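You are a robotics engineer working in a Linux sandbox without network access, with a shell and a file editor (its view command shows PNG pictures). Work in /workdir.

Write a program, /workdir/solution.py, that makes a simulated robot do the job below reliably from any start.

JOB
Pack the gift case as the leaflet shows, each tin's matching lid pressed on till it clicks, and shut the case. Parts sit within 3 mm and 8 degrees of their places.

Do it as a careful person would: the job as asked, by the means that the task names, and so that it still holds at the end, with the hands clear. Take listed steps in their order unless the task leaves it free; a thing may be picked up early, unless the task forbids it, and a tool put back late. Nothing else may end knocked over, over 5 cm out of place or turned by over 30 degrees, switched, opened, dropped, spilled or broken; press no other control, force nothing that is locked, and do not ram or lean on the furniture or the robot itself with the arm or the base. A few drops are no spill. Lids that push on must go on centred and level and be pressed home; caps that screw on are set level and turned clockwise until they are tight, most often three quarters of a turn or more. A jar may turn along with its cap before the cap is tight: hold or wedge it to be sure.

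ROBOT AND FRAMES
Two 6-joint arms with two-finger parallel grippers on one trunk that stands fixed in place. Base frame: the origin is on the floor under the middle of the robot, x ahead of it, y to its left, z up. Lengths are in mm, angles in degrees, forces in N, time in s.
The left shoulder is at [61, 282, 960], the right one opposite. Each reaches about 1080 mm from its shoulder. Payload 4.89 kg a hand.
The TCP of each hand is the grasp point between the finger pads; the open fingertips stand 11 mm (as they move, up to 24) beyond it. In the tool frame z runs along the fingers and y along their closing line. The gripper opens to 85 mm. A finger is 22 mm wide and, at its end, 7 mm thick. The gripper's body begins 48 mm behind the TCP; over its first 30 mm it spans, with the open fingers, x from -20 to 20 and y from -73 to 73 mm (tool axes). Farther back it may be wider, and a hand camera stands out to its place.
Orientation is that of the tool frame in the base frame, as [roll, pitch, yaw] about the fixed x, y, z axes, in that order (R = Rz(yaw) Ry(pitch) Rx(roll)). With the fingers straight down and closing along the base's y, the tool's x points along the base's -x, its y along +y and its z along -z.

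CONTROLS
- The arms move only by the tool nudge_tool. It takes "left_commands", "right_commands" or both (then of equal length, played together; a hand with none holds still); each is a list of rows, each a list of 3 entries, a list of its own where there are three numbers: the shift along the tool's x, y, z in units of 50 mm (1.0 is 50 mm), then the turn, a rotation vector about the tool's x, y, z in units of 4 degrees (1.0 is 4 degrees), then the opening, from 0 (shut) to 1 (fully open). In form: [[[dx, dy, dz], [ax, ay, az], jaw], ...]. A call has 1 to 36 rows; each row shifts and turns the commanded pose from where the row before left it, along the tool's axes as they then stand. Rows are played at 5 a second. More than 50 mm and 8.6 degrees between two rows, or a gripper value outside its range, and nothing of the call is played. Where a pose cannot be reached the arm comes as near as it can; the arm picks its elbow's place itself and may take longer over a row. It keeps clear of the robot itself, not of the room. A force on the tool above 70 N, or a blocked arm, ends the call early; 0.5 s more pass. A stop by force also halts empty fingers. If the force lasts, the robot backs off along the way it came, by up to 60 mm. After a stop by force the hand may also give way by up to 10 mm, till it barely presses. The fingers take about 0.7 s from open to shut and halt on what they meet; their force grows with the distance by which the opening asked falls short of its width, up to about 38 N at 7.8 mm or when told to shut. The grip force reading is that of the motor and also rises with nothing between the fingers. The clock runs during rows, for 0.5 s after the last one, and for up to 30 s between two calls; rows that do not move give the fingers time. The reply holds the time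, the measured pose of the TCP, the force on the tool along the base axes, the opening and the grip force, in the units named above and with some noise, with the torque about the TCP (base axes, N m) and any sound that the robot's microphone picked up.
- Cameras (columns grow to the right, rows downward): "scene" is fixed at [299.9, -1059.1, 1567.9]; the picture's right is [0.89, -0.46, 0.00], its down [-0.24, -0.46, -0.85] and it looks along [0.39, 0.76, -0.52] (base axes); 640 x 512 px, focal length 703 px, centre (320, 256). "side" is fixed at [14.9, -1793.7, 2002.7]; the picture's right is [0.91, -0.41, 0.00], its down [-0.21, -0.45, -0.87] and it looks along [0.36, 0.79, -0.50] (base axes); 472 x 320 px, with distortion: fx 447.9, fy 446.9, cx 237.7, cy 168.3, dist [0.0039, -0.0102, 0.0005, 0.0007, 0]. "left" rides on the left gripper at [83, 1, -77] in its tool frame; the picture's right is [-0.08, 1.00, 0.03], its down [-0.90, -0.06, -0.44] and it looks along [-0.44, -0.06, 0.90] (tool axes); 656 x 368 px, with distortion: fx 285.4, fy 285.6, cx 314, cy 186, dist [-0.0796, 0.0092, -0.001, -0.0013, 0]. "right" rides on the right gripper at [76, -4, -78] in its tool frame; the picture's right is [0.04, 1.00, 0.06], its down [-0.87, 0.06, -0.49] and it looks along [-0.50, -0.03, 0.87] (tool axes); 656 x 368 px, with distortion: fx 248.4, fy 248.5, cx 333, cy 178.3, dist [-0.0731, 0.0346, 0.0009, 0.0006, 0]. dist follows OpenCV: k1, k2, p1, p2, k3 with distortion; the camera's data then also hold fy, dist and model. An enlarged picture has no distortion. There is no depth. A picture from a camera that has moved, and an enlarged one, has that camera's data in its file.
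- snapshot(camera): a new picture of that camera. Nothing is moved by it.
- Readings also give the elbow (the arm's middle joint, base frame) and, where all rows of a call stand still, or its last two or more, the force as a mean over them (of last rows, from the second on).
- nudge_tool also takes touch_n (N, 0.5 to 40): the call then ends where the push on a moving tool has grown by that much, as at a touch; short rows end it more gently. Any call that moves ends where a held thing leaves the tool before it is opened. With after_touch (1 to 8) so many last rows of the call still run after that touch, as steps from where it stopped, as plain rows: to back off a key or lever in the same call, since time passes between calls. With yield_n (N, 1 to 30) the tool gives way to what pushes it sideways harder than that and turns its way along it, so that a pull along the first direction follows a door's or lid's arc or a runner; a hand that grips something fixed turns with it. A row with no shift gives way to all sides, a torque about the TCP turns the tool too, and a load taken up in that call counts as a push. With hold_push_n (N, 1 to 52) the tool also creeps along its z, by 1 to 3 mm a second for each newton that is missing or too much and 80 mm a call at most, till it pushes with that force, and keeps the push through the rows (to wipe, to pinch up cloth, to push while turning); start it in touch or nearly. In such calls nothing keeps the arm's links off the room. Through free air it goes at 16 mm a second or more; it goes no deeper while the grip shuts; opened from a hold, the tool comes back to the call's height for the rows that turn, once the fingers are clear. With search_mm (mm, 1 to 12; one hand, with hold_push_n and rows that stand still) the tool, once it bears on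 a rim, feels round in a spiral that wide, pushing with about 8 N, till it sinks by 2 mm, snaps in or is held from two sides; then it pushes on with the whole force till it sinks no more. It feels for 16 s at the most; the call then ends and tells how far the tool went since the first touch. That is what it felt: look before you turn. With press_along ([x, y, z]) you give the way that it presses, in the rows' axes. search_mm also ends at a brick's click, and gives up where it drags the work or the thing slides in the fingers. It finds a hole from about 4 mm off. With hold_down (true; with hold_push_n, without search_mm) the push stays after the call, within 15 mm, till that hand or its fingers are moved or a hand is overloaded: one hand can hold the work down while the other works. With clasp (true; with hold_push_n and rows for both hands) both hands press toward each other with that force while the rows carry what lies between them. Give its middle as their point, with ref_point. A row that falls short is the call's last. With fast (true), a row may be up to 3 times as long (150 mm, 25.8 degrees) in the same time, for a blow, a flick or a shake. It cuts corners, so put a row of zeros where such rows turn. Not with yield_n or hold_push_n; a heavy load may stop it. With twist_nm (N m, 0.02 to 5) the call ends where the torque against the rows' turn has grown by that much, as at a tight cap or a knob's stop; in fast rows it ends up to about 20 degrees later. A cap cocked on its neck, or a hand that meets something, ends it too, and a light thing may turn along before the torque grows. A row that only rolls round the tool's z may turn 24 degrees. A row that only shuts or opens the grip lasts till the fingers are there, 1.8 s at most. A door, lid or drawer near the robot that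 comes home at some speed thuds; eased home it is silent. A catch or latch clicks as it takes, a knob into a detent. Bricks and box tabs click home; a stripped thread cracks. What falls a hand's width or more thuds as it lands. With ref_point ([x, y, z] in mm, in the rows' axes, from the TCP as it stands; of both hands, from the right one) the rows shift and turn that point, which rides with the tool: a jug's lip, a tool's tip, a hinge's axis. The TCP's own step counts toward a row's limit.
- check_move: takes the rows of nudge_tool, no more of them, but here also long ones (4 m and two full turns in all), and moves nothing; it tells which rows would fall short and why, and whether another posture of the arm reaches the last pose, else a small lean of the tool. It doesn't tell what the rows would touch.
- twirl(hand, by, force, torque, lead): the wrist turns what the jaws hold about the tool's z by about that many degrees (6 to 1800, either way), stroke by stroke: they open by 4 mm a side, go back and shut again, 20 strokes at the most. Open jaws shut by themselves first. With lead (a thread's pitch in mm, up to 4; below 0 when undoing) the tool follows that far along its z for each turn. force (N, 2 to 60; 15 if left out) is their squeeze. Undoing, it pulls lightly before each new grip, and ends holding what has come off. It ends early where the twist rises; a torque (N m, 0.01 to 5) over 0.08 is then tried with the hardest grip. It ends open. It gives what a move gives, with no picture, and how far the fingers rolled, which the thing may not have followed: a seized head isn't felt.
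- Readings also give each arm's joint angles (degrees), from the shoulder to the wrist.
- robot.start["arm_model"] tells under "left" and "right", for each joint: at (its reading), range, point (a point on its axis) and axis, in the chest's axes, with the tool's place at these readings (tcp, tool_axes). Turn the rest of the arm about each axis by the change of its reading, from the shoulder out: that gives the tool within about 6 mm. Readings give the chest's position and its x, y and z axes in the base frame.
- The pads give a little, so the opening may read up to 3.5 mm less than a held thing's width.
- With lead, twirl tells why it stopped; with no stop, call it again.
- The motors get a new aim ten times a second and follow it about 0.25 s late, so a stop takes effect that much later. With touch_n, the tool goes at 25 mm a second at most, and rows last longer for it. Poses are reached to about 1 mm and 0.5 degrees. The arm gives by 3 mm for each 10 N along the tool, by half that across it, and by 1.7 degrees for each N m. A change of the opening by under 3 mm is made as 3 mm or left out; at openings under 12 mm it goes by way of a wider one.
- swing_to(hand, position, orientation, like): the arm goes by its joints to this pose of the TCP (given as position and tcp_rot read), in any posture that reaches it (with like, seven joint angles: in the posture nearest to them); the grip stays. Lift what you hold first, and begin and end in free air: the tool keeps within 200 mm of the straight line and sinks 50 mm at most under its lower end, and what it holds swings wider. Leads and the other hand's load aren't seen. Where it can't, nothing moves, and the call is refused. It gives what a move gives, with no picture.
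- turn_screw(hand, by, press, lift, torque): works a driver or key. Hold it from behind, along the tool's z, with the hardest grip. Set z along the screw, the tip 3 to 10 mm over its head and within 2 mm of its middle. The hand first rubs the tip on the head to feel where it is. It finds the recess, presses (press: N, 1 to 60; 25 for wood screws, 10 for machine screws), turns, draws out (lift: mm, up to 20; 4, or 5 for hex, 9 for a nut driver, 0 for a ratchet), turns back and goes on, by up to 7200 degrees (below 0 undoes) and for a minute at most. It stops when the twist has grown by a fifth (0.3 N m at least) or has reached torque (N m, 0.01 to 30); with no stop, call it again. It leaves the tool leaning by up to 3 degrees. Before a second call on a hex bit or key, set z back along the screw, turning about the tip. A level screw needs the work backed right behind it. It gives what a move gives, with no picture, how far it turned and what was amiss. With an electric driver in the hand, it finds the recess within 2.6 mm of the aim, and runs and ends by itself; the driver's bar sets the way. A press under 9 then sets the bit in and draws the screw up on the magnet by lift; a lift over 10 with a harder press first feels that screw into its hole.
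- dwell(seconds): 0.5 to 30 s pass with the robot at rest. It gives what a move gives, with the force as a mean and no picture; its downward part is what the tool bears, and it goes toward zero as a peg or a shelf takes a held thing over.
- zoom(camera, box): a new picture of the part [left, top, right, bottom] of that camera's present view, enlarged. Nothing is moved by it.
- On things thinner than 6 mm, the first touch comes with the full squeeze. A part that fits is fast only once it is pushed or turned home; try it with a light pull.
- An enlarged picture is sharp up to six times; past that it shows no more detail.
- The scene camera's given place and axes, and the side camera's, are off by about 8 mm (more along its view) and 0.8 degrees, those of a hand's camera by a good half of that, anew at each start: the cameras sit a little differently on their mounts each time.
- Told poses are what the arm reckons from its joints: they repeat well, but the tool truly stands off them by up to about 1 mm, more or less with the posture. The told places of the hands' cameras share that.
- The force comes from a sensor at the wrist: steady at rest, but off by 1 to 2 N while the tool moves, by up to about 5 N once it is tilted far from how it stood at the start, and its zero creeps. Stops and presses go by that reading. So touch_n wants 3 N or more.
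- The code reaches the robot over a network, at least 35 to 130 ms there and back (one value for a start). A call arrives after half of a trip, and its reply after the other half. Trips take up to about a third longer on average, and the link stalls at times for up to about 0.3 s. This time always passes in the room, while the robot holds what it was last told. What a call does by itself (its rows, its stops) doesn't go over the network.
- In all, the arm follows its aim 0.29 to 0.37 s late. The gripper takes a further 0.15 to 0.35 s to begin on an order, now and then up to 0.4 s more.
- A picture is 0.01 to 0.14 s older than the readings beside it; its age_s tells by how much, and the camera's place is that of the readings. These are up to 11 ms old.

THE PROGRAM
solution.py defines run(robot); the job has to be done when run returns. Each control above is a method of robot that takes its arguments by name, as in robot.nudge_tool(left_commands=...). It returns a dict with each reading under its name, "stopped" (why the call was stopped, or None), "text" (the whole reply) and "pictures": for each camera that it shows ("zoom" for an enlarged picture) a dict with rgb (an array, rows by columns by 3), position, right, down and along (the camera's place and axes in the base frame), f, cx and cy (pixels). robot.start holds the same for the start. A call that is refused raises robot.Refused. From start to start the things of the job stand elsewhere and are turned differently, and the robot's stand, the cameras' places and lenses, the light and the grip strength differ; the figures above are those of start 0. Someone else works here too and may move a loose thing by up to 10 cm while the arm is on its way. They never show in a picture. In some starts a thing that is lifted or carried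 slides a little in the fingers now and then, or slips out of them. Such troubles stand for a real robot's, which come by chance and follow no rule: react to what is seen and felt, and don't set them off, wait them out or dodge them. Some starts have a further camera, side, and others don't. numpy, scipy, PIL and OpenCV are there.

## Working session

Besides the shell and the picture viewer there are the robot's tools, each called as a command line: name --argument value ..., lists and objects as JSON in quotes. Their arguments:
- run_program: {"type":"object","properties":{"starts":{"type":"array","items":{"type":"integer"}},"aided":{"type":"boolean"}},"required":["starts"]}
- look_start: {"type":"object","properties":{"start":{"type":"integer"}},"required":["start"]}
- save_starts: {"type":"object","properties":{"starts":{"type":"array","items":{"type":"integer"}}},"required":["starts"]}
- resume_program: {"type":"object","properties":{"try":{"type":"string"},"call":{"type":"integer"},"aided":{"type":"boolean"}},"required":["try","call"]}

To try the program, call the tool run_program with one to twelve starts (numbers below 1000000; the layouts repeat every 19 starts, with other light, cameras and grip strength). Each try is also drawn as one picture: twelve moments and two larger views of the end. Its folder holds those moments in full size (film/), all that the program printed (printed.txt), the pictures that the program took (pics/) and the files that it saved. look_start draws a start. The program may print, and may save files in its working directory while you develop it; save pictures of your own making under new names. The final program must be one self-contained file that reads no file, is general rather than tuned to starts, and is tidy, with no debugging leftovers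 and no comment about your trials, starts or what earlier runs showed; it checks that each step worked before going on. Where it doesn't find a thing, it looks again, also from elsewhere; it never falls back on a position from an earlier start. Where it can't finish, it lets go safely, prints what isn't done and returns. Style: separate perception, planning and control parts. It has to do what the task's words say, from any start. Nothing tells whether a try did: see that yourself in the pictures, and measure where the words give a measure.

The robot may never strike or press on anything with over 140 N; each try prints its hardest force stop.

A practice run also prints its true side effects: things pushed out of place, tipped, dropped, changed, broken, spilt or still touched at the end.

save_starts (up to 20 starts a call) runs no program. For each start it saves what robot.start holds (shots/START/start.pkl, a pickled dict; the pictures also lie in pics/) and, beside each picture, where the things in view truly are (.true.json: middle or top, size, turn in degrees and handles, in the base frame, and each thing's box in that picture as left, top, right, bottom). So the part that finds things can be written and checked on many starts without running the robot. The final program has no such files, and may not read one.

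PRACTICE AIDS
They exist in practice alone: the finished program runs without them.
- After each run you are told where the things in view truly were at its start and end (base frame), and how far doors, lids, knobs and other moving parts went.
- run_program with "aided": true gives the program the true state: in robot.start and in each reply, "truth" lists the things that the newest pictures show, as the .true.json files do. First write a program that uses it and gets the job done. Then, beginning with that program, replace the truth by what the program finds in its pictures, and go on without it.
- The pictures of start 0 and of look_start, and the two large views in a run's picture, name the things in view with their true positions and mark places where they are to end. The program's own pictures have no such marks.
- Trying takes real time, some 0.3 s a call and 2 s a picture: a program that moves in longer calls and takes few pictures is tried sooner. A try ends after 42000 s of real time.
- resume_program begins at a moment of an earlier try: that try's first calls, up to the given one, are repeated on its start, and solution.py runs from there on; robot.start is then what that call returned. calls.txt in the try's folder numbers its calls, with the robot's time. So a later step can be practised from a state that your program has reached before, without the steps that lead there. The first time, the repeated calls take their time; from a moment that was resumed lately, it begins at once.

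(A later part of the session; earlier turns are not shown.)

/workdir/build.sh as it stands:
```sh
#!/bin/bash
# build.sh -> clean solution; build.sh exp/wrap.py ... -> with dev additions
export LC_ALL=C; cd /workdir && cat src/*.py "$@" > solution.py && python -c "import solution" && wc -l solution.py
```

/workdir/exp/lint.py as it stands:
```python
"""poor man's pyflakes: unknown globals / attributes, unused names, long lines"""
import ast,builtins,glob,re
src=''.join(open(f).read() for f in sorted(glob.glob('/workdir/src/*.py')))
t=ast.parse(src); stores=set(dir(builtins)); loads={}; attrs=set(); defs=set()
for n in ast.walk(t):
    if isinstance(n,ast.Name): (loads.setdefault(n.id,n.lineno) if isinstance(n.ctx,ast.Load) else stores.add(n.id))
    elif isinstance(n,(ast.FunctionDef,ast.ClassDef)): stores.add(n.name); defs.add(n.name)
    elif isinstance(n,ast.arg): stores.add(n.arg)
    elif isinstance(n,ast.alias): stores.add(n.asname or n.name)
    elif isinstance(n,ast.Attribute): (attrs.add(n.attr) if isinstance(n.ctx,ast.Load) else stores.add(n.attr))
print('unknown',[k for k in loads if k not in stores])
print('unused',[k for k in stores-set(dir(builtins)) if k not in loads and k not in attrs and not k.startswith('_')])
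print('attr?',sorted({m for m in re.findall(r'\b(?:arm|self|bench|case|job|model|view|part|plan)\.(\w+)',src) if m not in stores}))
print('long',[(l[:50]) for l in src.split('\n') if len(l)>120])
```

```bash
cd /workdir && cat src/c_plan2.py src/c_plan3.py
```

```text
# How far the fingertips reach down a part's side.
GRIP_DEPTH = {"tin": 19.0, "lid": 10.4, "infuser": 17.0, "timer": 21.0, "scoop": 7.6}
RELEASE_GAP = 3.0
CARRY_GAP = 11.0
DRAG, TIPPING = 50.0, 18.0
PAD_HALF_WIDTH = 11.0
# Ways to draw a part out where it cannot rise straight, as run over rise in the case's axes.
RETREATS = [(0.0, 0.7, 0.0), (0.7, 0.0, 0.0), (-0.7, 0.0, 0.0), (0.0, -0.7, 0.0), (0.0, 1.8, 0.0)]


@dataclass
class Access:
    """A tool frame at a part, the shift from there up into free air, and the opening on that way."""
    cost: float
    tool: np.ndarray
    way: np.ndarray
    opening: float

    @property
    def hover(self):
        return shifted(self.tool, self.way)


@dataclass
class Transfer:
    """How an arm takes a part, with the tool's frame in the part's as the hold, and where it sets it down."""
    cost: float
    side: str
    pick: Access
    hold: np.ndarray
    place: Access = None


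def cheapest(plans):
    return min((plan for plan in plans if plan), key=lambda plan: plan.cost, default=None)


def alike(part, pose, step=10.0):
    """The frames in which the part looks as it does in this one."""
    return pose @ frame([0, 0, 0], turned("z", np.arange(0.0, 360.0, step if part.is_round else 180.0)[:, None]))


def part_balls(part, hold, radius=0.0):
    """Balls round a held part, in the tool frame."""
    ends = (-part.size[2] / 2, part.size[2] / 2)
    rims = [ring(part.size[0] / 2, z, count=12) if part.is_round else rectangle(part.size, z, spacing=30.0)
            for z in ends] + [ring(0.0, z, count=1) for z in ends]
    return np.pad(carry(np.linalg.inv(hold), np.concatenate(rims)[:, 0]), ((0, 0), (0, 1)), constant_values=radius)


def tip_at(point, rotation, opening, cornering):
    """The tool frame with its fingertips' lowest part at the point: their edge, or in a tilt their corner."""
    rise = rotation[..., 2, 0]
    across = -PAD_HALF_WIDTH * np.clip(rise * cornering, -1.0, 1.0)
    anchor = rotation[..., 0] * across[..., None] + rotation[..., 2] * fingertip(opening)
    anchor[..., 2] = rotation[..., 2, 2] * fingertip(opening) - PAD_HALF_WIDTH * np.abs(rise)
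    return frame(point - anchor, rotation)


def holds(part):
    """Ways to hold a part by its upper end, best first: costs and tool frames in the part's frame."""
    depths = [(1.0, 1.5, 0.0), (1.0, 0.0, 25.0), (0.6, 1.5, 40.0)]
    found = []
    for tilt, (depth, cornering, cost), along in itertools.product(
            range(-60, 51, 5), depths, [0] if part.is_round else [0, -25, 25]):
        point = np.array([along, 0.0, part.size[2] / 2 - depth * GRIP_DEPTH[part.kind] * part.scale])
        found.append((cost + abs(tilt) + abs(along), tip_at(point, tool_rotation(0.0, tilt), part.size[1], cornering)))
    return sorted(found, key=lambda hold: hold[0])


def access(model, bench, part, poses, hold, gap=RELEASE_GAP, retreats=()):
    """The best way for the hand to and from a part in one of the poses, or None."""
    opening = part.size[1] + 2 * gap
    opened = model.hand_balls(opening)
    hand = np.unique(np.vstack([opened, model.hand_balls(part.size[1])]), axis=0)
    laden = np.vstack([hand, part_balls(part, hold, -4.0)])
    tools = poses @ hold
    for solids in (bench.floors(), bench.uprights()):
        tools = tools[model.clearance(tools, hand, solids) > 0.8]
    for lean in [np.zeros(3), *retreats] if len(tools) else []:
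        way = (UP + lean) * bench.lift(part, poses[0])
        path = np.concatenate([shifted(tools, way * share) for share in np.linspace(0.0, 1.0, 10) ** 1.5])

        def room(balls, solids):
            return model.clearance(path, balls, solids).reshape(-1, len(tools)).min(0)

        to_parts, to_uprights = room(laden, bench.others(part)), room(laden, bench.uprights())
        costs = (5.0 * np.maximum(9.0 - to_parts, 0.0) + 2.0 * np.maximum(18.0 - to_uprights, 0.0)
                 + 0.03 * np.abs(model.posture(tools)[1]) + 300.0 * np.abs(tools[:, 2, 1])
                 + 20.0 * np.linalg.norm(lean) + 4.0 * (8.0 - gap))
        costs[(to_parts < 1.0) | (to_uprights < 3.0)] = np.inf
        if lean.any():
            costs[(room(opened, [part.solid()]) < 3.0) | (room(hand, bench.floors()) < 0.8)] = np.inf
        if np.isfinite(costs.min()):
            return Access(costs.min(), tools[np.argmin(costs)], way, opening)
    return None


def takings(models, bench, part, roughly=False, by_foot=False):
    """The ways to take a part where it lies, best hold first. Roughly, the scoop may sit rolled in the fingers."""
    slopes = [[0.0], [-7.0], [7.0], [-14.0], [14.0], [-20.0], [20.0]] if roughly and not part.is_round else [[0.0]]
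    poses = (alike(part, part.pose)[:, None] @ frame([0, 0, 0], turned("x", slopes))).reshape(-1, 4, 4)
    retreats = RETREATS @ bench.case.pose[:3, :3].T
    for cost, hold in holds(part):
        hold = OVERTURN @ hold if by_foot else hold
        for side, model in models.items():
            pick = cheapest(access(model, bench, part, poses, hold, gap, retreats) for gap in (8.0, 3.5))
            if pick:
                yield Transfer(cost, side, pick, hold)


def plan_transfer(models, bench, part, ways, targets):
    """The best of the ways to take a part for bringing it to one of the targets, or None."""
    chosen = None
    for taking in ways:
        if chosen and taking.cost > chosen.cost - 30.0:
            break
        place = access(models[taking.side], bench, part, targets, taking.hold)
        if place:
            chosen = cheapest([chosen, replace(taking, cost=taking.cost + taking.pick.cost + place.cost, place=place)])
    return chosen


def free_spots(bench, part):
    """Roomy spots on the bench, those first that both arms reach with ease."""
    spots = carry(bench.top, lattice((*(BENCH_SIZE / 2 - 70.0), 0.0), 20.0) + 10.0 * UP)
    solids = [bench.case.body(), *bench.uprights(), *bench.others(part)]
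    room = np.min([solid.distance(spots + UP * rise) for rise in (0.0, 100.0, 200.0) for solid in solids], axis=0)
    room -= part.size[0] / 2
    costs = np.hypot(spots[:, 0] - 700.0, spots[:, 1]) + 5.0 * np.maximum(70.0 - room, 0.0)
    costs[room < 20.0] = np.inf
    for _ in range(12):
        if np.isfinite(costs.min()):
            spot = spots[np.argmin(costs)]
            costs[np.linalg.norm(spots - spot, axis=1) < 70.0] = np.inf
            yield spot[:2]


def resting(bench, part, spot, rotation=np.eye(3)):
    """The poses of a part that rests so on the bench, at all headings."""
    turns = turned("z", np.arange(0.0, 360.0, 15.0)[:, None]) @ rotation
    return frame([*spot, bench.case.table + part.half_height(rotation)], turns)


def plan_packing(models, bench, part):
    """The transfer that takes a part to its seat in one hold, or None."""
    return plan_transfer(models, bench, part, takings(models, bench, part), alike(part, bench.case.seat(part)))


def plan_relay(models, bench, part):
    """A transfer to a better spot on the bench, or None: upright if that can be, else after a first quarter turn."""
    upward = part.pose[2, 2]
    quarter_turns = turned("y", [[90.0], [-90.0]])
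    for upright in [True] * bool(upward > -0.3) + [False] * bool(upward < 0.9):
        ways = takings(models, bench, part, roughly=True, by_foot=not upright and upward < 0.0)
        for spot in free_spots(bench, part):
            ways, unused = itertools.tee(ways)
            standing = resting(bench, part, spot)
            lying = np.concatenate([resting(bench, part, spot, turn) for turn in quarter_turns])
            if part.kind == "lid":
                lying = shifted(lying, -0.6 * TIPPING * UP)
            first = plan_transfer(models, bench, part, unused, standing if upright else lying)
            if first and part.kind == "lid" and not upright:
                return first
            if first:
                then, moved = supposing(bench, part, first.place.tool @ np.linalg.inv(first.hold))
                targets = alike(part, bench.case.seat(part)) if upright else standing
                if plan_transfer(models, then, moved, takings(models, then, moved), targets):
                    return first
    return None


def plan_rest(model, bench, part, hold):
    """Where a held part is set down on the bench, upright if the hold allows, or None."""
    for lean, spot in itertools.product((0.0, 90.0, -90.0, 180.0), free_spots(bench, part)):
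        place = access(model, bench, part, shifted(resting(bench, part, spot, turned("y", lean)), 3.0 * UP), hold)
        if place:
            return place
    return None


def supposing(bench, part, pose):
    """The bench and the part as they would be with the part in that pose."""
    moved = replace(part, pose=pose)
    return replace(bench, parts=[moved if other is part else other for other in bench.parts]), moved


def tool_choices(least_tilt, most_tilt):
    yaw, tilt = (grid.ravel() for grid in np.meshgrid(np.arange(-180.0, 180.0, 10.0),
                                                      np.arange(least_tilt, most_tilt + 1.0, 5.0)))
    return yaw, tilt, tool_rotation(yaw, tilt)


def plan_look(model, bench, point, distance, heading, lean):
    """A tool frame that shows the point from a distance, leaning about so far toward the heading, or None."""
    yaw, tilt, rotations = tool_choices(-30.0, 35.0)
    tools = frame(point - rotations @ carry(model.camera, [0.0, -0.1 * distance, distance]), rotations)
    eyes = (tools @ model.camera)[:, :3, 3]
    hidden = np.mean([bench.case.cover().hides(eyes, point + shift) for shift in lattice((25, 25, 0), 25.0)], axis=0)
    costs = np.abs(wrap(yaw - heading)) + 2.0 * np.abs(tilt - lean) + 150.0 * hidden
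    costs[model.clearance(tools, model.hand_balls(FULL_OPENING), bench.surroundings()) < ROUTE_MARGIN + 5.0] = np.inf
    return tools[np.argmin(costs)] if np.isfinite(costs.min()) else None


@dataclass
class Stroke:
    """Tool frames for empty fingers: one in free air, the one where they set to work, and their way on from there."""
    cost: float
    side: str
    tools: np.ndarray


def plan_touch(models, bench, point, shifts, solids, present):
    """A stroke of shut fingertips through the point plus each shift, as upright as they can be, or None."""
    yaw, tilt, rotations = tool_choices(-45.0, 50.0)
    yaw, tilt = np.concatenate([yaw, yaw]), np.concatenate([tilt, 1.3 * tilt])
    rotations = np.concatenate([rotations, tool_rotation(yaw[:len(rotations)], 0.0, tilt[:len(rotations)])])
    tools = shifted(tip_at(point, rotations, 0.0, 12.0), np.array(shifts)[:, None])
    strokes = []
    for side, model in models.items():
        room = np.min([model.clearance(frames, model.hand_balls(0.0), solids) for frames in tools], axis=0)
        costs = (np.abs(tilt) + 0.1 * np.abs(wrap(yaw - tool_angles(present[side])[0]))
                 + 0.02 * apart(present[side], tools[0, 0]) + 2.0 * np.maximum(15.0 - room, 0.0))
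        costs[(room < 2.0) | ~model.posture(shifted(tools[1], -20.0 * UP))[0]] = np.inf
        strokes += [Stroke(costs.min(), side, tools[:, np.argmin(costs)])] * bool(np.isfinite(costs.min()))
    return cheapest(strokes)


def plan_drag(models, bench, part, present):
    """A stroke on the top of a part that no grip can get at, to draw it toward where one can; or None."""
    solids = [bench.case.body(), *bench.uprights(), *bench.others(part)]
    hull = carry(part.pose, part_hull(part))

    def is_takeable(shift):
        return any(takings(models, *supposing(bench, part, shifted(part.pose, shift)), by_foot=part.pose[2, 2] < -0.3))

    def room(direction):
        gaps = [solid.distance(hull + share * DRAG * direction).min() for solid in solids for share in (0.3, 0.6, 1.0)]
        return min(*gaps, bench.inset(hull + DRAG * direction).min() - 15.0)

    def merit(direction):
        return min(room(direction), 25.0) + 20.0 * direction @ bench.case.pose[:3, 1]

    directions = ring(1.0, 0.0, count=24).mean(1)
    if part.is_round and abs(part.pose[2, 2]) < 0.5:
        directions = directions[np.abs(directions @ part.pose[:3, 2]) > 0.98]
    for direction in sorted(directions, key=merit, reverse=True) * (not is_takeable(0.0)):
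        point = part.pose[:3, 3] + UP * part.half_height(part.pose) + 0.25 * part.size[1] * direction * part.is_round
        shifts = [UP * bench.lift(part, part.pose) + DRAG * direction, np.zeros(3), DRAG * direction]
        stroke = room(direction) > 1.0 and plan_touch(models, bench, point, shifts, [*bench.floors(), *solids], present)
        if stroke and any(is_takeable(strokes * DRAG * direction) for strokes in (1, 2)):
            return stroke
    return None


def plan_shutting(models, bench):
    """A stroke of open fingers astride the cover's upper edge that leads it nearly down, or None."""
    case = bench.case
    hinges = np.array([case.hinge(angle) for angle in np.arange(case.cover_angle + 4.5, 13.0, -3.0)])
    strokes = []
    for across, askew, facing, tilt, slope in itertools.product(
            (0.0, -45.0, 45.0, -80.0, 80.0), (0, -15, 15), (1, -1), range(-40, 41, 10), range(-24, 25, 8)):
        rotation = tool_rotation(heading_of(facing * case.pose[:3, 0]) + askew, tilt, slope)
        pad = [0.0, facing * FULL_OPENING / 2, fingertip(FULL_OPENING) - 18.0]
        edge = carry(hinges, np.array([across, -CASE_SIZE[1], COVER_DEPTH]) * case.scale)
        tools = frame(np.vstack([edge[0] - 50.0 * rotation[:, 2], edge, edge[-1] + 30.0 * UP]) - rotation @ pad, rotation)
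        strokes += [Stroke(0.2 * abs(across) + abs(askew) + 0.5 * abs(tilt) + abs(slope), side, tools)
                    for side, model in models.items() if model.posture(tools)[0].all()]
    return next((stroke for stroke in sorted(strokes, key=lambda stroke: stroke.cost)
                 if leads_by_fingers(models[stroke.side], bench, stroke.tools)), None)


def leads_by_fingers(model, bench, tools):
    """Whether the hand comes in clear of the cover and then meets it with nothing but the fingers."""
    hand, pushed = model.hand_balls(FULL_OPENING), replace(bench.case)
    if (model.clearance(tools, hand, [bench.sheet, slab(bench.skyline)]).min() < 8.0
            or model.clearance(model.sweep(tools[0], tools[1], 8.0, 5.0), hand, [pushed.cover()]).min() < 6.0):
        return False
    for tool in tools[:, None]:
        for _ in range(12):
            pushed.cover_angle -= 0.5 * (model.clearance(tool, hand, [pushed.cover()])[0] < 0.0)
        if model.clearance(tool, hand[hand[:, 2] < fingertip(FULL_OPENING) - 50.0], [pushed.cover()])[0] < 6.0:
            return False
    return True


def lowered(model, bench, part, balls, poses):
    """The tool frames of a carry, each as low as what lies under and beside the hand and its load allows."""
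    if any(other.pose is None for other in bench.parts):
        return poses
    drops = np.arange(0.0, 120.0, 4.0)
    tried = shifted(poses[:, None], -drops[:, None] * UP).reshape(-1, 4, 4)
    under, beside = (model.clearance(tried, balls, solids).reshape(len(poses), -1)
                     for solids in ([*bench.floors(), *bench.others(part, True)], bench.uprights()))
    free = np.cumprod((under > CARRY_GAP) & (beside > np.minimum(0.8 * beside[:, :1], ROUTE_MARGIN)), axis=1).sum(1)
    drop = np.pad(drops[np.maximum(free - 1, 0)], 1, mode="edge")
    return shifted(poses, -np.min([drop[:-2], drop[1:-1], drop[2:]], axis=0)[:, None] * UP)


def plan_carry(model, bench, part, balls, start, hover, goal):
    """Tool frames on which a load goes out toward hover and on to the goal, or None.

    It goes round other parts rather than over them, and no higher than it must.
    """
    ways = [route(model, hover, goal, balls, bench.surroundings())]
    middle = model.sweep(hover, goal, 10.0, 3.0)
    middle, aside = middle[len(middle) // 2], unit(np.cross(goal[:3, 3] - hover[:3, 3], UP))
    for offset in (-40.0, 40.0, -90.0, 90.0, -150.0, 150.0) if apart(hover, goal) > 100.0 else ():
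        via = shifted(middle, aside * offset)
        if bench.inset(via[:3, 3]) > 80.0:
            ways.append(route(model, hover, goal, balls, bench.surroundings(), via))
    chosen, least = None, np.inf
    for way in filter(None, ways):
        corners = [start, hover, *way]
        poses = np.concatenate([model.sweep(a, b, 14.0, 6.0) for a, b in zip(corners, corners[1:])])
        poses = lowered(model, bench, part, balls, poses)
        steps = np.linalg.norm(np.diff(poses[:, :3, 3], axis=0), axis=1)
        cost = steps @ (poses[1:, 2, 3] - bench.case.table - 0.6 * part.size[2])
        if cost < least:
            chosen, least = poses, cost
    return chosen


def plan_rise(model, bench, tool, balls, load):
    """The shift that takes a hand from among the things up into free air, straight if that can be."""
    height = bench.skyline + 9.0 - np.min(carry(tool, balls[:, :3])[:, 2] - balls[:, 3])
    ways = (UP + [np.zeros(3), *RETREATS] @ bench.case.pose[:3, :3].T) * max(height, 0.0)

    def room(way):
        path = shifted(tool, np.linspace(0.0, 1.0, 7)[:, None] * way)
        gaps = [model.clearance(path, balls, solids) for solids in (bench.uprights(), bench.others(load, True))]
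        return sum(min(gap.min() + 1.0, gap[0], 3.0) for gap in np.maximum(gaps, -100.0))

    return max(ways, key=room)
```

```bash
cd /workdir && cat src/e_job.py
```

```text
# =============================================================================
# The job
# =============================================================================

SIDES = {"left": 1.0, "right": -1.0}
HIGH = 1080.0
# Places to look from, as x, y on the arm's own side, and tilt.
OVERVIEW = [(540.0, 450.0, 0.0), (790.0, 450.0, 0.0), (790.0, 150.0, 0.0), (540.0, 150.0, 0.0)]
OUTLOOK = [(720.0, 480.0, 25.0), (720.0, 260.0, 25.0), (720.0, 40.0, 25.0)]
FAR_LOOK, CLOSE_LOOK = 320.0, 215.0
PATCH = 235.0
AJAR = 20.0
PUSHES = (22.0, 36.0, 52.0)
DRAG_PUSH, TIPPING_PUSH = 5.0, 7.0
MOST_STEPS, MOST_TRIES = 16, 3


@contextmanager
def noting(subject):
    """Tell of trouble and go on."""
    try:
        yield
    except Trouble as trouble:
        print(f"{subject}: {trouble}.")


def high_pose(side, x, y, tilt):
    return frame([x, y * SIDES[side], HIGH], tool_rotation(0.0, tilt))


class Job:
    """Both arms at the bench."""

    def __init__(self, robot):
        self.arms = {side: Arm(robot, side) for side in SIDES}
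        self.models = {side: arm.model for side, arm in self.arms.items()}
        self.bench = None
        self.steps, self.silences = Counter(), Counter()
        self.is_shut = False

    # Moving and looking

    def rise(self, arm):
        way = plan_rise(arm.model, self.bench, arm.pose, arm.balls(), arm.load)
        if way[2] > 4.0:
            arm.move(shifted(arm.pose, way))

    def travel(self, arm, pose):
        if apart(arm.pose, pose) < 3.0 and np.abs(arm.pose - pose)[:3, :3].max() < 0.03:
            return
        way = [pose]
        if self.bench:
            self.rise(arm)
            way = route(arm.model, arm.pose, pose, arm.balls(), self.bench.surroundings())
        if not way:
            raise Trouble("the arm has no free way")
        arm.move(*way)

    def park(self, arm):
        self.travel(arm, high_pose(arm.side, *PARKING, 0.0))

    def go(self, arm, pose, opening):
        """Take one empty hand to a pose, with the other out of its way. It opens wider only once it is there."""
        for other in self.arms.values():
            if other is not arm:
                self.park(other)
        arm.set_opening(min(opening, arm.jaw * FULL_OPENING))
        self.travel(arm, pose)
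        arm.set_opening(opening)

    def pictures_from(self, arm, places):
        pictures = []
        for place in places:
            self.go(arm, high_pose(arm.side, *place), FULL_OPENING)
            pictures.append(arm.picture())
        return pictures

    def views_from(self, places):
        return [arm.camera.view(picture, arm.opening)
                for arm in self.arms.values() for picture in self.pictures_from(arm, places)]

    def views_of(self, point, part=None):
        """Two views of a point by the nearer arm; if a part is thought to be there, close ones that show its ends."""
        for arm in sorted(self.arms.values(), key=lambda arm: np.linalg.norm(point - arm.model.base)):
            distance, lean = (CLOSE_LOOK, 20.0) if part else (FAR_LOOK, -5.0)
            headings = heading_of(point - arm.model.base) + np.array([-45.0, 45.0])
            if part and abs(part.pose[2, 2]) < 0.5:
                headings = heading_of(part.pose[:3, 2]) + np.array([0.0, 180.0])
            views = []
            for heading in headings:
                pose = plan_look(arm.model, self.bench, point, distance, heading, lean)
                if pose is not None:
                    self.go(arm, pose, FULL_OPENING)
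                    views.append(arm.look_closely(point, part.size.max() / 2 + 35.0) if part else arm.look())
            if views:
                return views
        return []

    def views_of_case(self):
        return self.views_of(self.bench.case.pose[:3, 3]) or self.views_from(OVERVIEW)

    # Finding things

    def survey(self):
        """Find the case, read the leaflet and find the parts, which are listed in the leaflet's order of steps."""
        for arm in self.arms.values():
            arm.move(frame([*arm.pose[:2, 3], HIGH], FINGERS_DOWN))
        case, views = self.measure_case()
        match, reading = read_leaflet(views, case.table)
        if match < 0.75:
            views += self.views_from(OUTLOOK)
            match, reading = read_leaflet(views, case.table)
        if match < 0.45:
            raise Trouble("the leaflet could not be read")
        pockets, sheet = reading
        parts = [Part(kind, colour, case.scale, pockets[colour]) for kind in ("tin", "lid") for colour in COLOURS]
        parts += [Part("scoop", "wooden", case.scale, SLOT), Part("timer", "wooden", case.scale, TIMER_POCKET),
                  Part("infuser", "steel", case.scale, pockets["steel"])]
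        bench = self.bench = Bench(case, sheet, parts, find_top(case, views))
        doubtful = {}
        for part in sorted(parts, key=lambda part: (part.colour == "white", part.colour not in INKS)):
            match, pose = Search(part, bench).on_bench(np.eye(3), views, bench.region)
            if match > FOUND:
                part.pose = pose if pose[2, 2] > 0.0 else pose @ OVERTURN
            doubtful[part] = case.pose if pose is None else pose
        for part in parts:
            if part.pose is None:
                self.find(part, doubtful[part])

    def measure_case(self):
        """Find the case, and with it how the cameras sit and see. Returns the case and the views."""
        pictures = {arm: [] for arm in self.arms.values()}
        for places, enough in ((OVERVIEW, 0.72), (OUTLOOK, 0.66)):
            views = {}
            for arm in pictures:
                pictures[arm] += self.pictures_from(arm, places)
                arm.camera.find_pads(pictures[arm], arm.opening)
                views[arm] = [arm.camera.view(picture, arm.opening) for picture in pictures[arm]]
            all_views = sum(views.values(), [])
            match, case = find_case([arm.camera for arm in views], all_views)
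            if match > enough:
                case.cover_angle = cover_angle(case, all_views)
                for arm in views:
                    arm.camera.find_foam(case, views[arm])
                return case, all_views
        raise Trouble("the case was not found")

    def find(self, part, near=None):
        """Look for a part patch by patch, outward from where it last was; every find is checked from close by."""
        bench = self.bench
        middle = next(pose for pose in (near, part.pose, bench.case.pose) if pose is not None)[:3, 3]
        spots = [middle, *carry(bench.top, lattice((*BENCH_SIZE / 2, 0.0), PATCH))]
        spots.sort(key=lambda spot: np.linalg.norm(spot - middle))
        part.pose = None
        search, finds = Search(part, bench), []
        for spot, enough in zip(spots, np.linspace(CERTAIN[part.kind], FOUND, len(spots))):
            views = self.views_of(spot)
            for _ in range(2 * bool(views)):
                match, guess = search.anywhere(views, square(spot, 0.65 * PATCH))
                if match < 0.5 * FOUND:
                    break
                finds.append(self.inspect(part, guess))
                search.ruled_out.append(guess)
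                if best(finds)[0] > enough:
                    break
            if best(finds)[0] > enough:
                part.pose = best(finds)[1]
                return

    def inspect(self, part, guess):
        """The match and the pose of a sought part from close views of a guess, whose colours are less sure."""
        part.pose = guess
        try:
            views = self.views_of(guess[:3, 3], part)
        finally:
            part.pose = None
        search = Search(part, self.bench, colour_weight=0.5)
        match, pose = search.anywhere(views, square(guess[:3, 3], 20.0)) if views else best([])
        return match, pose if pose is None else right_way_up(part, pose, views, search.solids)

    def is_there(self, part, views, spread=RESTING):
        """Whether a part is where it is thought to be, as far as can be seen. If it shows, note just where."""
        screens = self.bench.screens(part)
        if share_in_sight(part, part.pose, views, screens) < 0.25:
            return True
        match, pose = fit_part(part, part.pose, views, screens, spread)
        if match > PRESENT:
            part.pose = pose
        return match > PRESENT

    def check_part(self, arm, part, spread=RESTING):
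        if not self.is_there(part, [arm.look()], spread):
            raise Trouble("it is not where it should be")

    def check_case(self, views, solids, reach, turn):
        """See that the case is within reach and turn of where it is thought to be, and note just where."""
        unmoved, moved = refit_case(self.bench, views, solids), refit_case(self.bench, views, solids, reach, turn)
        match, pose = moved if moved[0] > 1.15 * unmoved[0] else unmoved
        if match < 0.35:
            raise Trouble("the case is not where it should be")
        self.bench.move_case(pose)

    def review(self):
        """Look over the case; what no longer sits in it is to be packed again."""
        case, views = self.bench.case, self.views_of_case()
        self.check_case(views, [], 130.0, 40.0)
        uppermost = {part.pocket: part for part in self.bench.parts if part.packed}
        for part in uppermost.values():
            if not (self.is_there(part, views) and case.seats(part)):
                self.find(part)
                part.packed = part.pose is not None and case.seats(part)

    # Handling things

    def take(self, part, plan):
        arm, pick = self.arms[plan.side], plan.pick
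        grasp = np.linalg.inv(part.pose) @ pick.tool
        self.go(arm, pick.hover, pick.opening)
        self.check_part(arm, part)
        tool = part.pose @ grasp
        arm.settle(shifted(tool, pick.way), 1.5)
        arm.feel(tool)
        self.check_part(arm, part, UNMOVED)
        if apart(arm.pose, tool) > 3.5:
            raise Trouble("the fingers did not come down round it")
        held = np.linalg.inv(plan.hold)
        held[::2, 3] = (np.linalg.inv(arm.pose) @ part.pose)[::2, 3]
        arm.grip(part, np.linalg.inv(held))
        return arm

    def bring(self, arm, goal):
        """Carry the load to just under a pose in free air."""
        hover = shifted(arm.pose, plan_rise(arm.model, self.bench, arm.pose, arm.balls(), arm.load))
        poses = plan_carry(arm.model, self.bench, arm.load, arm.balls(), arm.pose, hover, goal)
        if poses is None:
            raise Trouble("the arm has no free way")
        arm.move(*poses)

    def fit_in(self, arm):
        """Carry the load over its seat, line it up by sight, lower it until it rests and let go."""
        bench, part = self.bench, arm.load
        depth = {"lid": 10.0, "scoop": SLOT_DEPTH}.get(part.kind, POCKET_DEPTH) * part.scale
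        misses = 0
        for _ in range(5):
            raised = shifted(bench.case.seat(part), 3.0 * UP)
            place = access(arm.model, bench, part, alike(part, raised), arm.hold)
            if not place or misses == 2:
                break
            self.bring(arm, place.hover)
            turn, view = np.linalg.inv(raised) @ place.tool @ np.linalg.inv(arm.hold), arm.look()
            match, hold = measure_hold(part, arm.pose, arm.hold, view, misses > 0)
            if match < PRESENT:
                raise Trouble("it hangs askew in the fingers")
            arm.hold = hold
            load = Solid(arm.pose @ np.linalg.inv(hold), part.size + 3.0, part.is_round)
            self.check_case([view], [load], 8.0 * misses, 2.0 * misses)
            tool = bench.case.seat(part) @ turn @ hold
            if np.linalg.norm((tool - arm.pose)[:2, 3]) > 4.0 or angle_between(tool[:3, 2], arm.pose[:3, 2]) > 4.0:
                continue
            if arm.insert(tool, depth):
                arm.release()
                part.pose = shifted(bench.case.seat(part), UP * LID_PLAY * (part.kind == "lid"))
                arm.move(shifted(arm.pose, place.way))
                return self.check_part(arm, part)
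            arm.move(shifted(arm.pose, UP * (tool[2, 3] + depth + CARRY_GAP - arm.pose[2, 3])))
            misses += 1
        raise Trouble("it does not go into its place")

    def let_down(self, arm):
        """Lower the load until it rests and let go. A lid on its edge is first tipped toward its open side."""
        part = arm.load
        pose = arm.pose @ np.linalg.inv(arm.hold)
        arm.feel(shifted(arm.pose, UP * (self.bench.case.table + part.half_height(pose) - pose[2, 3] - 6.0)), 3.0)
        if part.kind == "lid" and abs(pose[2, 2]) < 0.5:
            arm.push_down(TIPPING_PUSH, -TIPPING * pose[:3, 2] * [1.0, 1.0, 0.0])
        arm.release()
        self.rise(arm)

    def withdraw(self):
        """After a mishap: set down what is held and take the hands up into free air."""
        for arm in self.arms.values():
            with noting("Carrying aside"):
                place = arm.load and plan_rest(arm.model, self.bench, arm.load, arm.hold)
                if place:
                    self.bring(arm, place.hover)
            with noting("Letting go"):
                if arm.load:
                    self.let_down(arm)
            with noting("Backing out"):
                self.rise(arm)

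    def touch(self, stroke):
        """Set shut fingertips on the stroke's first point. Returns the arm."""
        if not stroke:
            raise DeadEnd("no hand can get at it")
        arm = self.arms[stroke.side]
        self.go(arm, stroke.tools[0], 0.0)
        if not (arm.feel(shifted(stroke.tools[1], 4.0 * UP)) or arm.feel(shifted(stroke.tools[1], -6.0 * UP), 2.0)):
            raise Trouble("the fingers did not meet it")
        return arm

    def press(self, point, height, solids, sound):
        """Come down on a point from a height and press ever harder. Returns whether the sound was heard."""
        present = {side: arm.pose for side, arm in self.arms.items()}
        stroke = plan_touch(self.models, self.bench, point, [UP * height, np.zeros(3)], solids, present)
        arm = self.touch(stroke)
        is_down = apart(arm.pose, stroke.tools[1]) < 7.0
        for force in PUSHES:
            if is_down and not self.heard(sound):
                arm.push_down(force)
        arm.move(stroke.tools[0])
        if not is_down:
            raise Trouble("it stands too high")
        return self.heard(sound)

    def press_home(self, lid):
        """Press a lid until it clicks. One that sits level and stays silent time and again is home already."""
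        top = carry(lid.pose, UP * lid.size[2] / 2)
        if not self.press(top, 25.0, [*self.bench.uprights(), *self.bench.others(lid)], "snap"):
            self.silences[lid] += 1
            if self.silences[lid] < MOST_TRIES:
                raise Trouble("it does not click home")
            print(f"The {lid} was pressed down hard, but no click was heard.")

    def listen(self):
        for arm in self.arms.values():
            arm.sounds = ""

    def heard(self, sound):
        return any(sound in arm.sounds for arm in self.arms.values())

    def drag(self, part):
        """Draw a part that no grip can get at into the open with a fingertip."""
        stroke = plan_drag(self.models, self.bench, part, {side: arm.pose for side, arm in self.arms.items()})
        arm = self.touch(stroke)
        shift = (stroke.tools[2] - stroke.tools[1])[:3, 3]
        arm.push_down(DRAG_PUSH, shift)
        part.pose = shifted(part.pose, shift)
        self.rise(arm)
        self.find(part)

    # The steps of the job

    def advance(self, part):
        """Take a part one step on: to a better spot on the bench, to its seat, or home if it is a lid."""
        bench = self.bench
        if part.pose is None:
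            raise DeadEnd("it is not to be found")
        if bench.case.seats(part):
            if part.kind == "lid":
                self.press_home(part)
            part.packed = True
            return
        packing = plan_packing(self.models, bench, part)
        plan = packing or plan_relay(self.models, bench, part)
        if not plan:
            return self.drag(part)
        self.listen()
        arm = self.take(part, plan)
        if packing:
            return self.fit_in(arm)
        self.bring(arm, plan.place.hover)
        self.let_down(arm)
        self.check_part(arm, part)

    def pack(self, part):
        """Work on a part until it is packed or there is no getting on. After a mishap it is looked for anew."""
        while not part.packed and self.steps[part] < MOST_STEPS:
            self.steps[part] += 1
            try:
                self.advance(part)
            except Trouble as trouble:
                print(f"The {part}: {trouble}.")
                self.withdraw()
                if isinstance(trouble, DeadEnd):
                    return
                with noting(f"Looking for the {part}"):
                    self.find(part)
                    self.review()

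    def lead_cover(self):
        """Lead the cover down by its upper edge."""
        stroke = plan_shutting(self.models, self.bench)
        if not stroke:
            raise Trouble("it is out of reach")
        arm = self.arms[stroke.side]
        self.go(arm, stroke.tools[0], FULL_OPENING)
        if arm.feel(stroke.tools[1]):
            arm.move(stroke.tools[0])
            raise Trouble("the fingers met something on their way")
        arm.play(list(stroke.tools[2:]))

    def shut(self):
        """Bring the cover down, press it until its catch takes, and see that it stays down."""
        case = self.bench.case
        self.listen()
        with noting("The cover"):
            if case.cover_angle > AJAR:
                self.lead_cover()
            self.press(case.at(0.0, 24.0 - CASE_SIZE[1] / 2, COVER_DEPTH)[:3, 3], 70.0, [self.bench.sheet], "click")
        case.cover_angle = cover_angle(case, self.views_of_case())
        self.is_shut = case.cover_angle < 3.0 and self.heard("click")

    def do(self):
        self.survey()
        parts = self.bench.parts
        for _ in range(MOST_TRIES):
            for part in parts:
                if part.kind != "lid" or any(tin.packed and tin.pocket == part.pocket for tin in parts):
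                    self.pack(part)
            self.review()
            if all(part.packed for part in parts):
                break
            for part in parts:
                if part.pose is None:
                    self.find(part)
        for _ in range(MOST_TRIES):
            if all(part.packed for part in parts) and not self.is_shut:
                self.shut()

    def undone(self):
        parts = [f"the {part} is not packed" for part in self.bench.parts if not part.packed] if self.bench else ["nothing is packed"]
        return parts + ["the case is not shut"] * (not self.is_shut)


def run(robot):
    job = Job(robot)
    with noting("The job"):
        job.do()
    if job.bench:
        job.withdraw()
    for arm in job.arms.values():
        with noting("Parking"):
            job.park(arm)
    print("Not done: " + "; ".join(job.undone()) + "." if job.undone() else "The case is packed and shut.")
```

```bash
cd /workdir/exp && export OMP_NUM_THREADS=1 OPENBLAS_NUM_THREADS=1; cat wrap.py; cat lg; cat rd.py; cat ins.py; ls ../runs | tail -22
```

```text
# ---- dev logging (not part of the solution)
import pickle as _pk, time as _time, functools as _ft
np.set_printoptions(precision=1, suppress=True, linewidth=200)
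_LOG = []; _EV = []; _S = dict(npic=0, ncall=0, job=None, truth=None)
def _log(*a): _LOG.append('%d/%d ' % (_S['ncall'], _S['npic']) + ' '.join('%.2f' % x if isinstance(x, float) else str(x) for x in a))
def _d(a, b):
    s = np.linalg.inv(a) @ b
    return np.r_[s[:3, 3], Rotation.from_matrix(s[:3, :3]).as_rotvec(degrees=True)]
def _after(owner, name, fn):
    old = owner[name] if isinstance(owner, dict) else getattr(owner, name)
    def new(*a, **k):
        r = old(*a, **k); fn(r, *a, **k); return r
    owner.__setitem__(name, new) if isinstance(owner, dict) else setattr(owner, name, new)
def _before(owner, name, fn):
    old = getattr(owner, name)
    def new(*a, **k):
        fn(*a, **k); return old(*a, **k)
    setattr(owner, name, new)
class _Robot:
    def __init__(self, r): self.r = r; self.start = r.start; self.Refused = r.Refused
    def zoom(self, camera, box): return self.snapshot(camera, box)
    def snapshot(self, camera, box=None):
        r = self.r.zoom(camera=camera, box=box) if box else self.r.snapshot(camera=camera); _S['truth'] = r.get('truth'); _S['npic'] += 1; _S['ncall'] += 1
        if _time.time() - _S.setdefault('t0', _time.time()) > _G.get('_LIMIT', 2400): raise _Abort()
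        job = _S['job']; arm = job.arms[camera]
        _EV.append(_pk.dumps(dict(call=_S['ncall'], box=box, tag=_S.get('tag'), side=camera, tool=arm.pose, opening=arm.opening, truth=r.get('truth'), load=arm.load and str(arm.load), hold=arm.hold,
            mount=arm.camera.mount, foam=arm.camera.foam, told=arm.camera.told, bench=job.bench and dict(case=vars(job.bench.case), sheet=vars(job.bench.sheet), parts=[vars(p) for p in job.bench.parts], top=job.bench.top))))
        return r
    def nudge_tool(self, **k):
        r = self.r.nudge_tool(**k); _S['ncall'] += 1
        side = 'left' if 'left_commands' in k else 'right'; rows = k.pop(side + '_commands')
        _log('   ', side[0], len(rows), *['%s=%s' % (a[:5], b) for a, b in k.items() if a != 'press_along'], np.array(r[side + '_position']), 'F', np.array(r[side + '_wrist_force']), 'w', r[side + '_opening'], (r['stopped'] or '')[:45], r.get('heard', ''))
        return r
_G = globals()
_after(Job, '__init__', lambda r, job, robot: _S.update(job=job))
_after(_G, 'calibrate', lambda r, case, *a: _log('calibrate', float(r), case.pose[:3, 3], case.scale))
_after(_G, 'cover_angle', lambda r, *a: _log('cover', float(r)))
_after(_G, 'read_leaflet', lambda r, *a: _log('leaflet', float(r[0])))
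for _n in ('on_bench', 'on_things'): _after(Search, _n, lambda r, s, *a, n=_n: _log(n, s.part, float(r[0]), r[1] is not None and r[1][:3, 3], r[1] is not None and r[1][:3, 2]))
_after(_G, 'measure_hold', lambda r, part, tool, hold, *a: _log('hold', part, float(r[0]), np.linalg.inv(r[1])[:3, 3] - np.linalg.inv(hold)[:3, 3], _d(r[1], hold)[3:]))
_after(_G, 'refit_case', lambda r, bench, *a: (len(a) < 3 or a[2]) and _log('case', float(r[0]), r[1][:3, 3] - bench.case.pose[:3, 3], '%.2f' % _d(bench.case.pose, r[1])[5]))
import sys as _sys
_after(_G, 'fit_part', lambda r, part, pose, *a, **k: _sys._getframe(2).f_code.co_name in dir(Job) and _log('seen', _sys._getframe(2).f_code.co_name, part, float(r[0]), r[1][:3, 3] - pose[:3, 3], _d(pose, r[1])[3:]))
_before(Job, 'take', lambda job, part, plan: _log('TAKE', part, plan.side, part.pose[:3, 3], np.array(tool_angles(plan.pick.tool)), 'way', plan.pick.way, 'to', plan.place.tool[:3, 3], 'cost', round(plan.cost)))
class _Abort(BaseException): pass
def _trouble(e, *a):
    _log('TROUBLE', *a); _S['nt'] = _S.get('nt', 0) + 1
    if _S['nt'] > _G.get('_MAXT', 5): raise _Abort()
_before(Trouble, '__init__', _trouble)
for _n in ('review', 'shut', 'drag', 'find', 'withdraw'): _before(Job, _n, lambda job, *a, n=_n: _log(n.upper(), *a[:1]))
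_run = run
def run(robot):
    t = _time.time()
    try: _run(_Robot(robot))
    except _Abort: print('dev abort')
    finally:
        open('log.txt', 'w').write('\n'.join(_LOG) + '\n'); _pk.dump(_EV, open('ev.pkl', 'wb'))
        print('calls', _S['ncall'], 'pics', _S['npic'], 'real %.0f cpu %.0f mem %d' % (_time.time() - t, _time.process_time(), __import__('resource').getrusage(0).ru_maxrss // 1024))
#!/bin/bash
# lg RUN FROM N [all]: N lines of a run's log from the first match
f=$(ls -d /workdir/runs/$1)/log.txt
if [ -n "$4" ]; then sed -n "/$2/,\$p" $f | head -$3 | cut -c1-125 | sed 's/stopped in row/stop/; s/  */ /g'; else grep -v '^[0-9/]*     ' $f | sed -n "/$2/,\$p" | head -$3 | cut -c1-135| sed 's/  */ /g'; fi
"""replay pictures of a logged run"""
from dev import *
import pickle
class Run:
    def __init__(s,name):
        s.d=glob.glob('/workdir/runs/'+name)[0]; s.ev=pickle.load(open(s.d+'/ev.pkl','rb'))
        s.fs=sorted([f for f in glob.glob(s.d+'/pics/*.png') if '/000_' not in f],key=lambda f:int(f.split('/')[-1].split('_')[0]))
    def get(s,n):
        e=pickle.loads(s.ev[n-1]); pic=data.picture(s.fs[n-1]); cam=HandCamera(pic,e['tool']); cam.told=e['told']; cam.mount[:]=e['mount']; cam.foam[:]=e['foam']
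        e['view']=cam.view(pic,e['opening']); e['pic']=pic; b=e['bench']
        if b:
            e['bench']=Bench(Case(**b['case']),Solid(**b['sheet']),[Part(**p) for p in b['parts']],b['top'] if 'top' in b else np.load('/workdir/exp/tops.npy')[int(s.d.split('start')[-1])%19]); e['P']={str(p):p for p in e['bench'].parts}
        return e
    def lines(s): return open(s.d+'/log.txt').read().split('\n')
def show(ims,cols):
    ims=list(ims); h=max(i.shape[0] for i in ims); w=max(i.shape[1] for i in ims)
    ims=[np.pad(i,((0,h-i.shape[0]),(0,w-i.shape[1]),(0,0))) for i in ims]
    while len(ims)%cols: ims.append(ims[0]*0)
    cv2.imwrite('/workdir/view/m.png',np.vstack([np.hstack(ims[j:j+cols]) for j in range(0,len(ims),cols)]))
if __name__=='__main__':
    r=Run(sys.argv[1]); print(len(r.ev),len(r.fs)); ims=[]
    for n in map(int,sys.argv[3:]):
        im=cv2.imread(r.fs[n-1]); cv2.putText(im,str(n),(5,20),0,.7,(255,0,255),2); ims.append(im)
    show(ims,int(sys.argv[2]))
"""insertion depths and hold changes from logs"""
import re,glob,sys,numpy as np
from collections import defaultdict
np.set_printoptions(precision=1,suppress=True,linewidth=200)
H=defaultdict(list); D=defaultdict(list); N=defaultdict(list)
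v=lambda s:np.array(s.split(),float)
for f in sorted(sum((glob.glob('/workdir/runs/%s*/log.txt'%p) for p in sys.argv[1:]),[])):
    L=open(f).read().split('\n')
    for i,l in enumerate(L):
        m=re.match(r'\S+ hold \w+ (\w+) (\S+) \[(.*?)\] \[(.*?)\]',l)
        if not m: continue
        H[m[1]].append(np.r_[v(m[3]),v(m[4])[1]]); t=[]
        for k in L[i+1:i+10]:
            if ' hold ' in k or 'TROUBLE' in k: break
            q=re.match(r'\S+\s+[lr] \d+ (touch=\S+ )?\[(.*?)\] F \[(.*?)\]',k)
            if q: t.append((bool(q[1]),v(q[2]),v(q[3])))
            if sum(a for a,*_ in t)==2: D[m[1]].append((t[-2][1][2]-t[-1][1][2]-3,f.split('/')[-2][9:]+':'+l.split()[0],np.linalg.norm((t[-1][1]-t[-2][1])[:2]),np.linalg.norm((t[-1][2]-t[-2][2])[:2]),len(t)-2)); break
for k in H:
    h=np.array(H[k]); d=np.array([x[0] for x in D[k]]); print(k,len(h),'median',np.median(h,0),'abs90',np.percentile(abs(h),90,axis=0),'depth %.1f'%np.median(d),'drift,F,settles',np.mean([x[2:] for x in D[k]],0),['%.1f@%s'%x[:2] for x in D[k] if x[0]<np.median(d)-4])
    print('   big',*h[(abs(h)>[1.6,1,3,3]).any(1)])
018_start23
018_start24
019_start26
019_start27
019_start28
019_start29
019_start30
019_start31
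019_start32
019_start33
020_start34
020_start35
020_start36
020_start37
020_start38
020_start39
020_start40
020_start41
020_start42
020_start43
020_start44
020_start52
```

```bash
cd /workdir && export OMP_NUM_THREADS=1 OPENBLAS_NUM_THREADS=1; ./build.sh && python exp/lint.py; cat exp/mk; (timeout 560 exp/mk 0 0 1 2 3 4 5 6 7 8 9 10 11 12 13 14 15 16 17 18 | tail -40)
```

```text
2107 solution.py
unknown ['trouble']
unused ['run']
attr? []
long ['            middle = rotations[turn] @ np.append(f', '                return sample(image * view.open, v', '        pieces.append(carry(np.linalg.inv(case.pos', '                                (knuckle - CAP_LEN', '        tools = frame(np.vstack([edge[0] - 50.0 * ', '        parts = [f"the {part} is not packed" for p']
#!/bin/bash
# mk RATE layouts...
export OMP_NUM_THREADS=1 OPENBLAS_NUM_THREADS=1; cd /workdir/exp; r=$1; shift; a=("$@"); n=$(( (${#a[@]}+1)/2 ))
python mock.py $r ${a[@]:0:n} > /tmp/a.txt 2>&1 & python mock.py $r ${a[@]:n} > /tmp/b.txt 2>&1; wait; cat /tmp/a.txt /tmp/b.txt | cut -c1-${W:-330}
0 ok 172 1482 29s
1 ok 174 1548 34s
2 ok 173 1562 33s
3 ok 180 1596 34s
4 ok 176 1688 37s
5 ok 185 1738 38s
6 ok 174 1568 31s
7 ok 173 1482 28s
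8 ok 173 1547 37s
9 ok 173 1549 29s
10 ok 180 1823 40s
11 ok 173 1484 27s
12 ok 188 1838 40s
13 ok 188 1852 37s
14 ok 170 1441 29s
15 ok 178 1758 34s
16 ok 190 2049 46s
17 ok 180 1834 33s
18 ok 176 1500 24s
```

```bash
cd /workdir/exp && export OMP_NUM_THREADS=1 OPENBLAS_NUM_THREADS=1; ./lg 020_start41 'TAKE wooden scoop' 60; python ins.py 020
```

```text
217/48 TAKE wooden scoop right [ 983.1 -105.3 743.3] [-51.3 5. 14. ] way [ 0. 0. 65.9] to [728.7 -83.1 769.4] cost 99
221/49 seen is_there wooden scoop 0.57 [-0.8 0.3 0.1] [0. 0. 0.1]
223/50 seen is_there wooden scoop 0.55 [-0.3 -0.1 0.1] [0. 0. 0.]
225/50 TROUBLE it slipped out of the fingers
225/50 WITHDRAW
226/50 FIND wooden scoop
232/52 on_bench wooden scoop 0.55 [ 940.5 -101.9 743.8] [0. 0. 1.]
232/52 on_bench wooden scoop 0.07 [906.6 -75.1 795.6] [0.6 0.8 0. ]
232/52 on_things wooden scoop 0.03 [801.3 48.1 803.2] [ 0. 0. -1.]
232/52 on_things wooden scoop 0.04 [801.3 49. 810.8] [-0.1 0.1 -1. ]
236/54 on_bench wooden scoop 0.28 [ 938.7 -101.9 743.7] [0. 0. 1.]
236/54 on_bench wooden scoop 0.00 [953.8 -86.5 795.7] [0.3 1. 0. ]
236/54 on_things wooden scoop 0.00 False False
236/54 on_things wooden scoop 0.00 False False
236/54 on_bench wooden scoop 0.39 [929.9 -92.6 743.8] [0. 0. 1.]
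236/54 on_bench wooden scoop 0.07 [906.6 -75.1 795.6] [0.6 0.8 0. ]
236/54 on_things wooden scoop 0.03 [801.3 48.1 803.2] [ 0. 0. -1.]
236/54 on_things wooden scoop 0.04 [801.3 49. 810.8] [-0.1 0.1 -1. ]
240/56 on_bench wooden scoop 0.29 [ 938.7 -101.8 743.6] [0. 0. 1.]
240/56 on_bench wooden scoop 0.01 [913.9 -69.9 795.6] [0.4 0.9 0. ]
240/56 on_things wooden scoop 0.00 False False
240/56 on_things wooden scoop 0.00 False False
245/58 on_bench wooden scoop 0.36 [ 949.3 -112.2 743.8] [0. 0. 1.]
245/58 on_bench wooden scoop 0.08 [ 866.6 -105.3 795.6] [0.4 0.9 0. ]
245/58 on_things wooden scoop 0.04 [907.4 -37.8 738.1] [0. 0. 1.]
245/58 on_things wooden scoop 0.17 [938.9 165.4 762.1] [-0.2 -0.4 -0.9]
251/60 on_bench wooden scoop 0.28 [ 938.9 -101.7 743.5] [0. 0. 1.]
251/60 on_bench wooden scoop 0.01 [ 930.9 -105.7 795.6] [0.6 0.8 0. ]
251/60 on_things wooden scoop 0.00 False False
251/60 on_things wooden scoop 0.00 False False
251/60 on_bench wooden scoop 0.27 [903.3 -71.6 743.8] [0. 0. 1.]
251/60 on_bench wooden scoop 0.08 [ 866.6 -105.3 795.6] [0.4 0.9 0. ]
251/60 on_things wooden scoop 0.04 [907.4 -37.8 738.1] [0. 0. 1.]
251/60 on_things wooden scoop 0.17 [938.9 165.4 762.1] [-0.2 -0.4 -0.9]
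255/62 on_bench wooden scoop 0.17 [925. -89.7 743.8] [0. 0. 1.]
255/62 on_bench wooden scoop 0.00 [901.1 -54.3 795.6] [1. 0.2 0. ]
255/62 on_things wooden scoop 0.00 False False
255/62 on_things wooden scoop 0.00 False False
259/64 on_bench wooden scoop 0.22 [889.6 -57.6 743.7] [0. 0. 1.]
259/64 on_bench wooden scoop 0.04 [1100.5 -191.2 795.7] [-1. 0.2 0. ]
259/64 on_things wooden scoop 0.00 False False
259/64 on_things wooden scoop 0.00 False False
263/66 on_bench wooden scoop 0.12 [911.5 -77.8 743.8] [0. 0. 1.]
263/66 on_bench wooden scoop 0.04 [898.9 -77.6 795.6] [0.6 0.8 0. ]
263/66 on_things wooden scoop 0.00 False False
263/66 on_things wooden scoop 0.00 False False
263/66 on_bench wooden scoop 0.21 [ 960.7 -121. 743.8] [0. 0. 1.]
263/66 on_bench wooden scoop 0.04 [1100.5 -191.2 795.7] [-1. 0.2 0. ]
263/66 on_things wooden scoop 0.00 False False
263/66 on_things wooden scoop 0.00 False False
267/68 on_bench wooden scoop 0.27 [ 938.9 -101.9 743.9] [0. 0. 1.]
267/68 on_bench wooden scoop 0.01 [ 938.6 -112. 795.5] [0.6 0.8 0. ]
267/68 on_things wooden scoop 0.00 False False
267/68 on_things wooden scoop 0.00 False False
271/70 on_bench wooden scoop 0.01 [898. 100.1 743.8] [0. 0. 1.]
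271/70 on_bench wooden scoop 0.07 [867.7 -84.7 795.6] [0.4 0.9 0. ]
271/70 on_things wooden scoop 0.04 [893.5 -36.5 742.7] [ 0. 0. -1.]
271/70 on_things wooden scoop 0.06 [881.6 -36.3 774.7] [-0.7 -0.5 -0.6]
275/72 on_bench wooden scoop 0.29 [ 929.4 -107.7 743.8] [0. 0. 1.]
275/72 on_bench wooden scoop 0.01 [849.8 -96.6 795.6] [ 0.7 -0.7 -0. ]
tin 39 median [0.  0.  0.2 0.2] abs90 [0.2 0.3 1.1 0.5] depth 21.1 drift,F,settles [0.5 0.6 1.6] []
   big [ 0.  -0.   6.2  0.2] [0.1 0.  3.3 0.2] [ 0.2  0.2 12.4  0.8]
lid 35 median [ 0.   0.   0.1 -0.3] abs90 [0.2 0.2 0.7 1.4] depth 8.0 drift,F,settles [0.6 0.6 1.6] []
   big
scoop 8 median [ 0.1 -0.1  0.3 -0.3] abs90 [0.1 0.3 0.6 1.4] depth 8.8 drift,F,settles [0.6 0.5 1.8] ['1.2@34:232/51', '0.4@34:240/52']
   big
timer 7 median [-0.1  0.1  0.3 -0.2] abs90 [0.2 0.1 0.4 1. ] depth 22.1 drift,F,settles [0.5 0.5 2.3] []
   big
infuser 17 median [0.  0.  0.2 0. ] abs90 [1.3 0.3 0.9 0.6] depth 5.8 drift,F,settles [0.7 0.8 1.7] []
   big [-1.8  0.1  1.7 -3.4]
```

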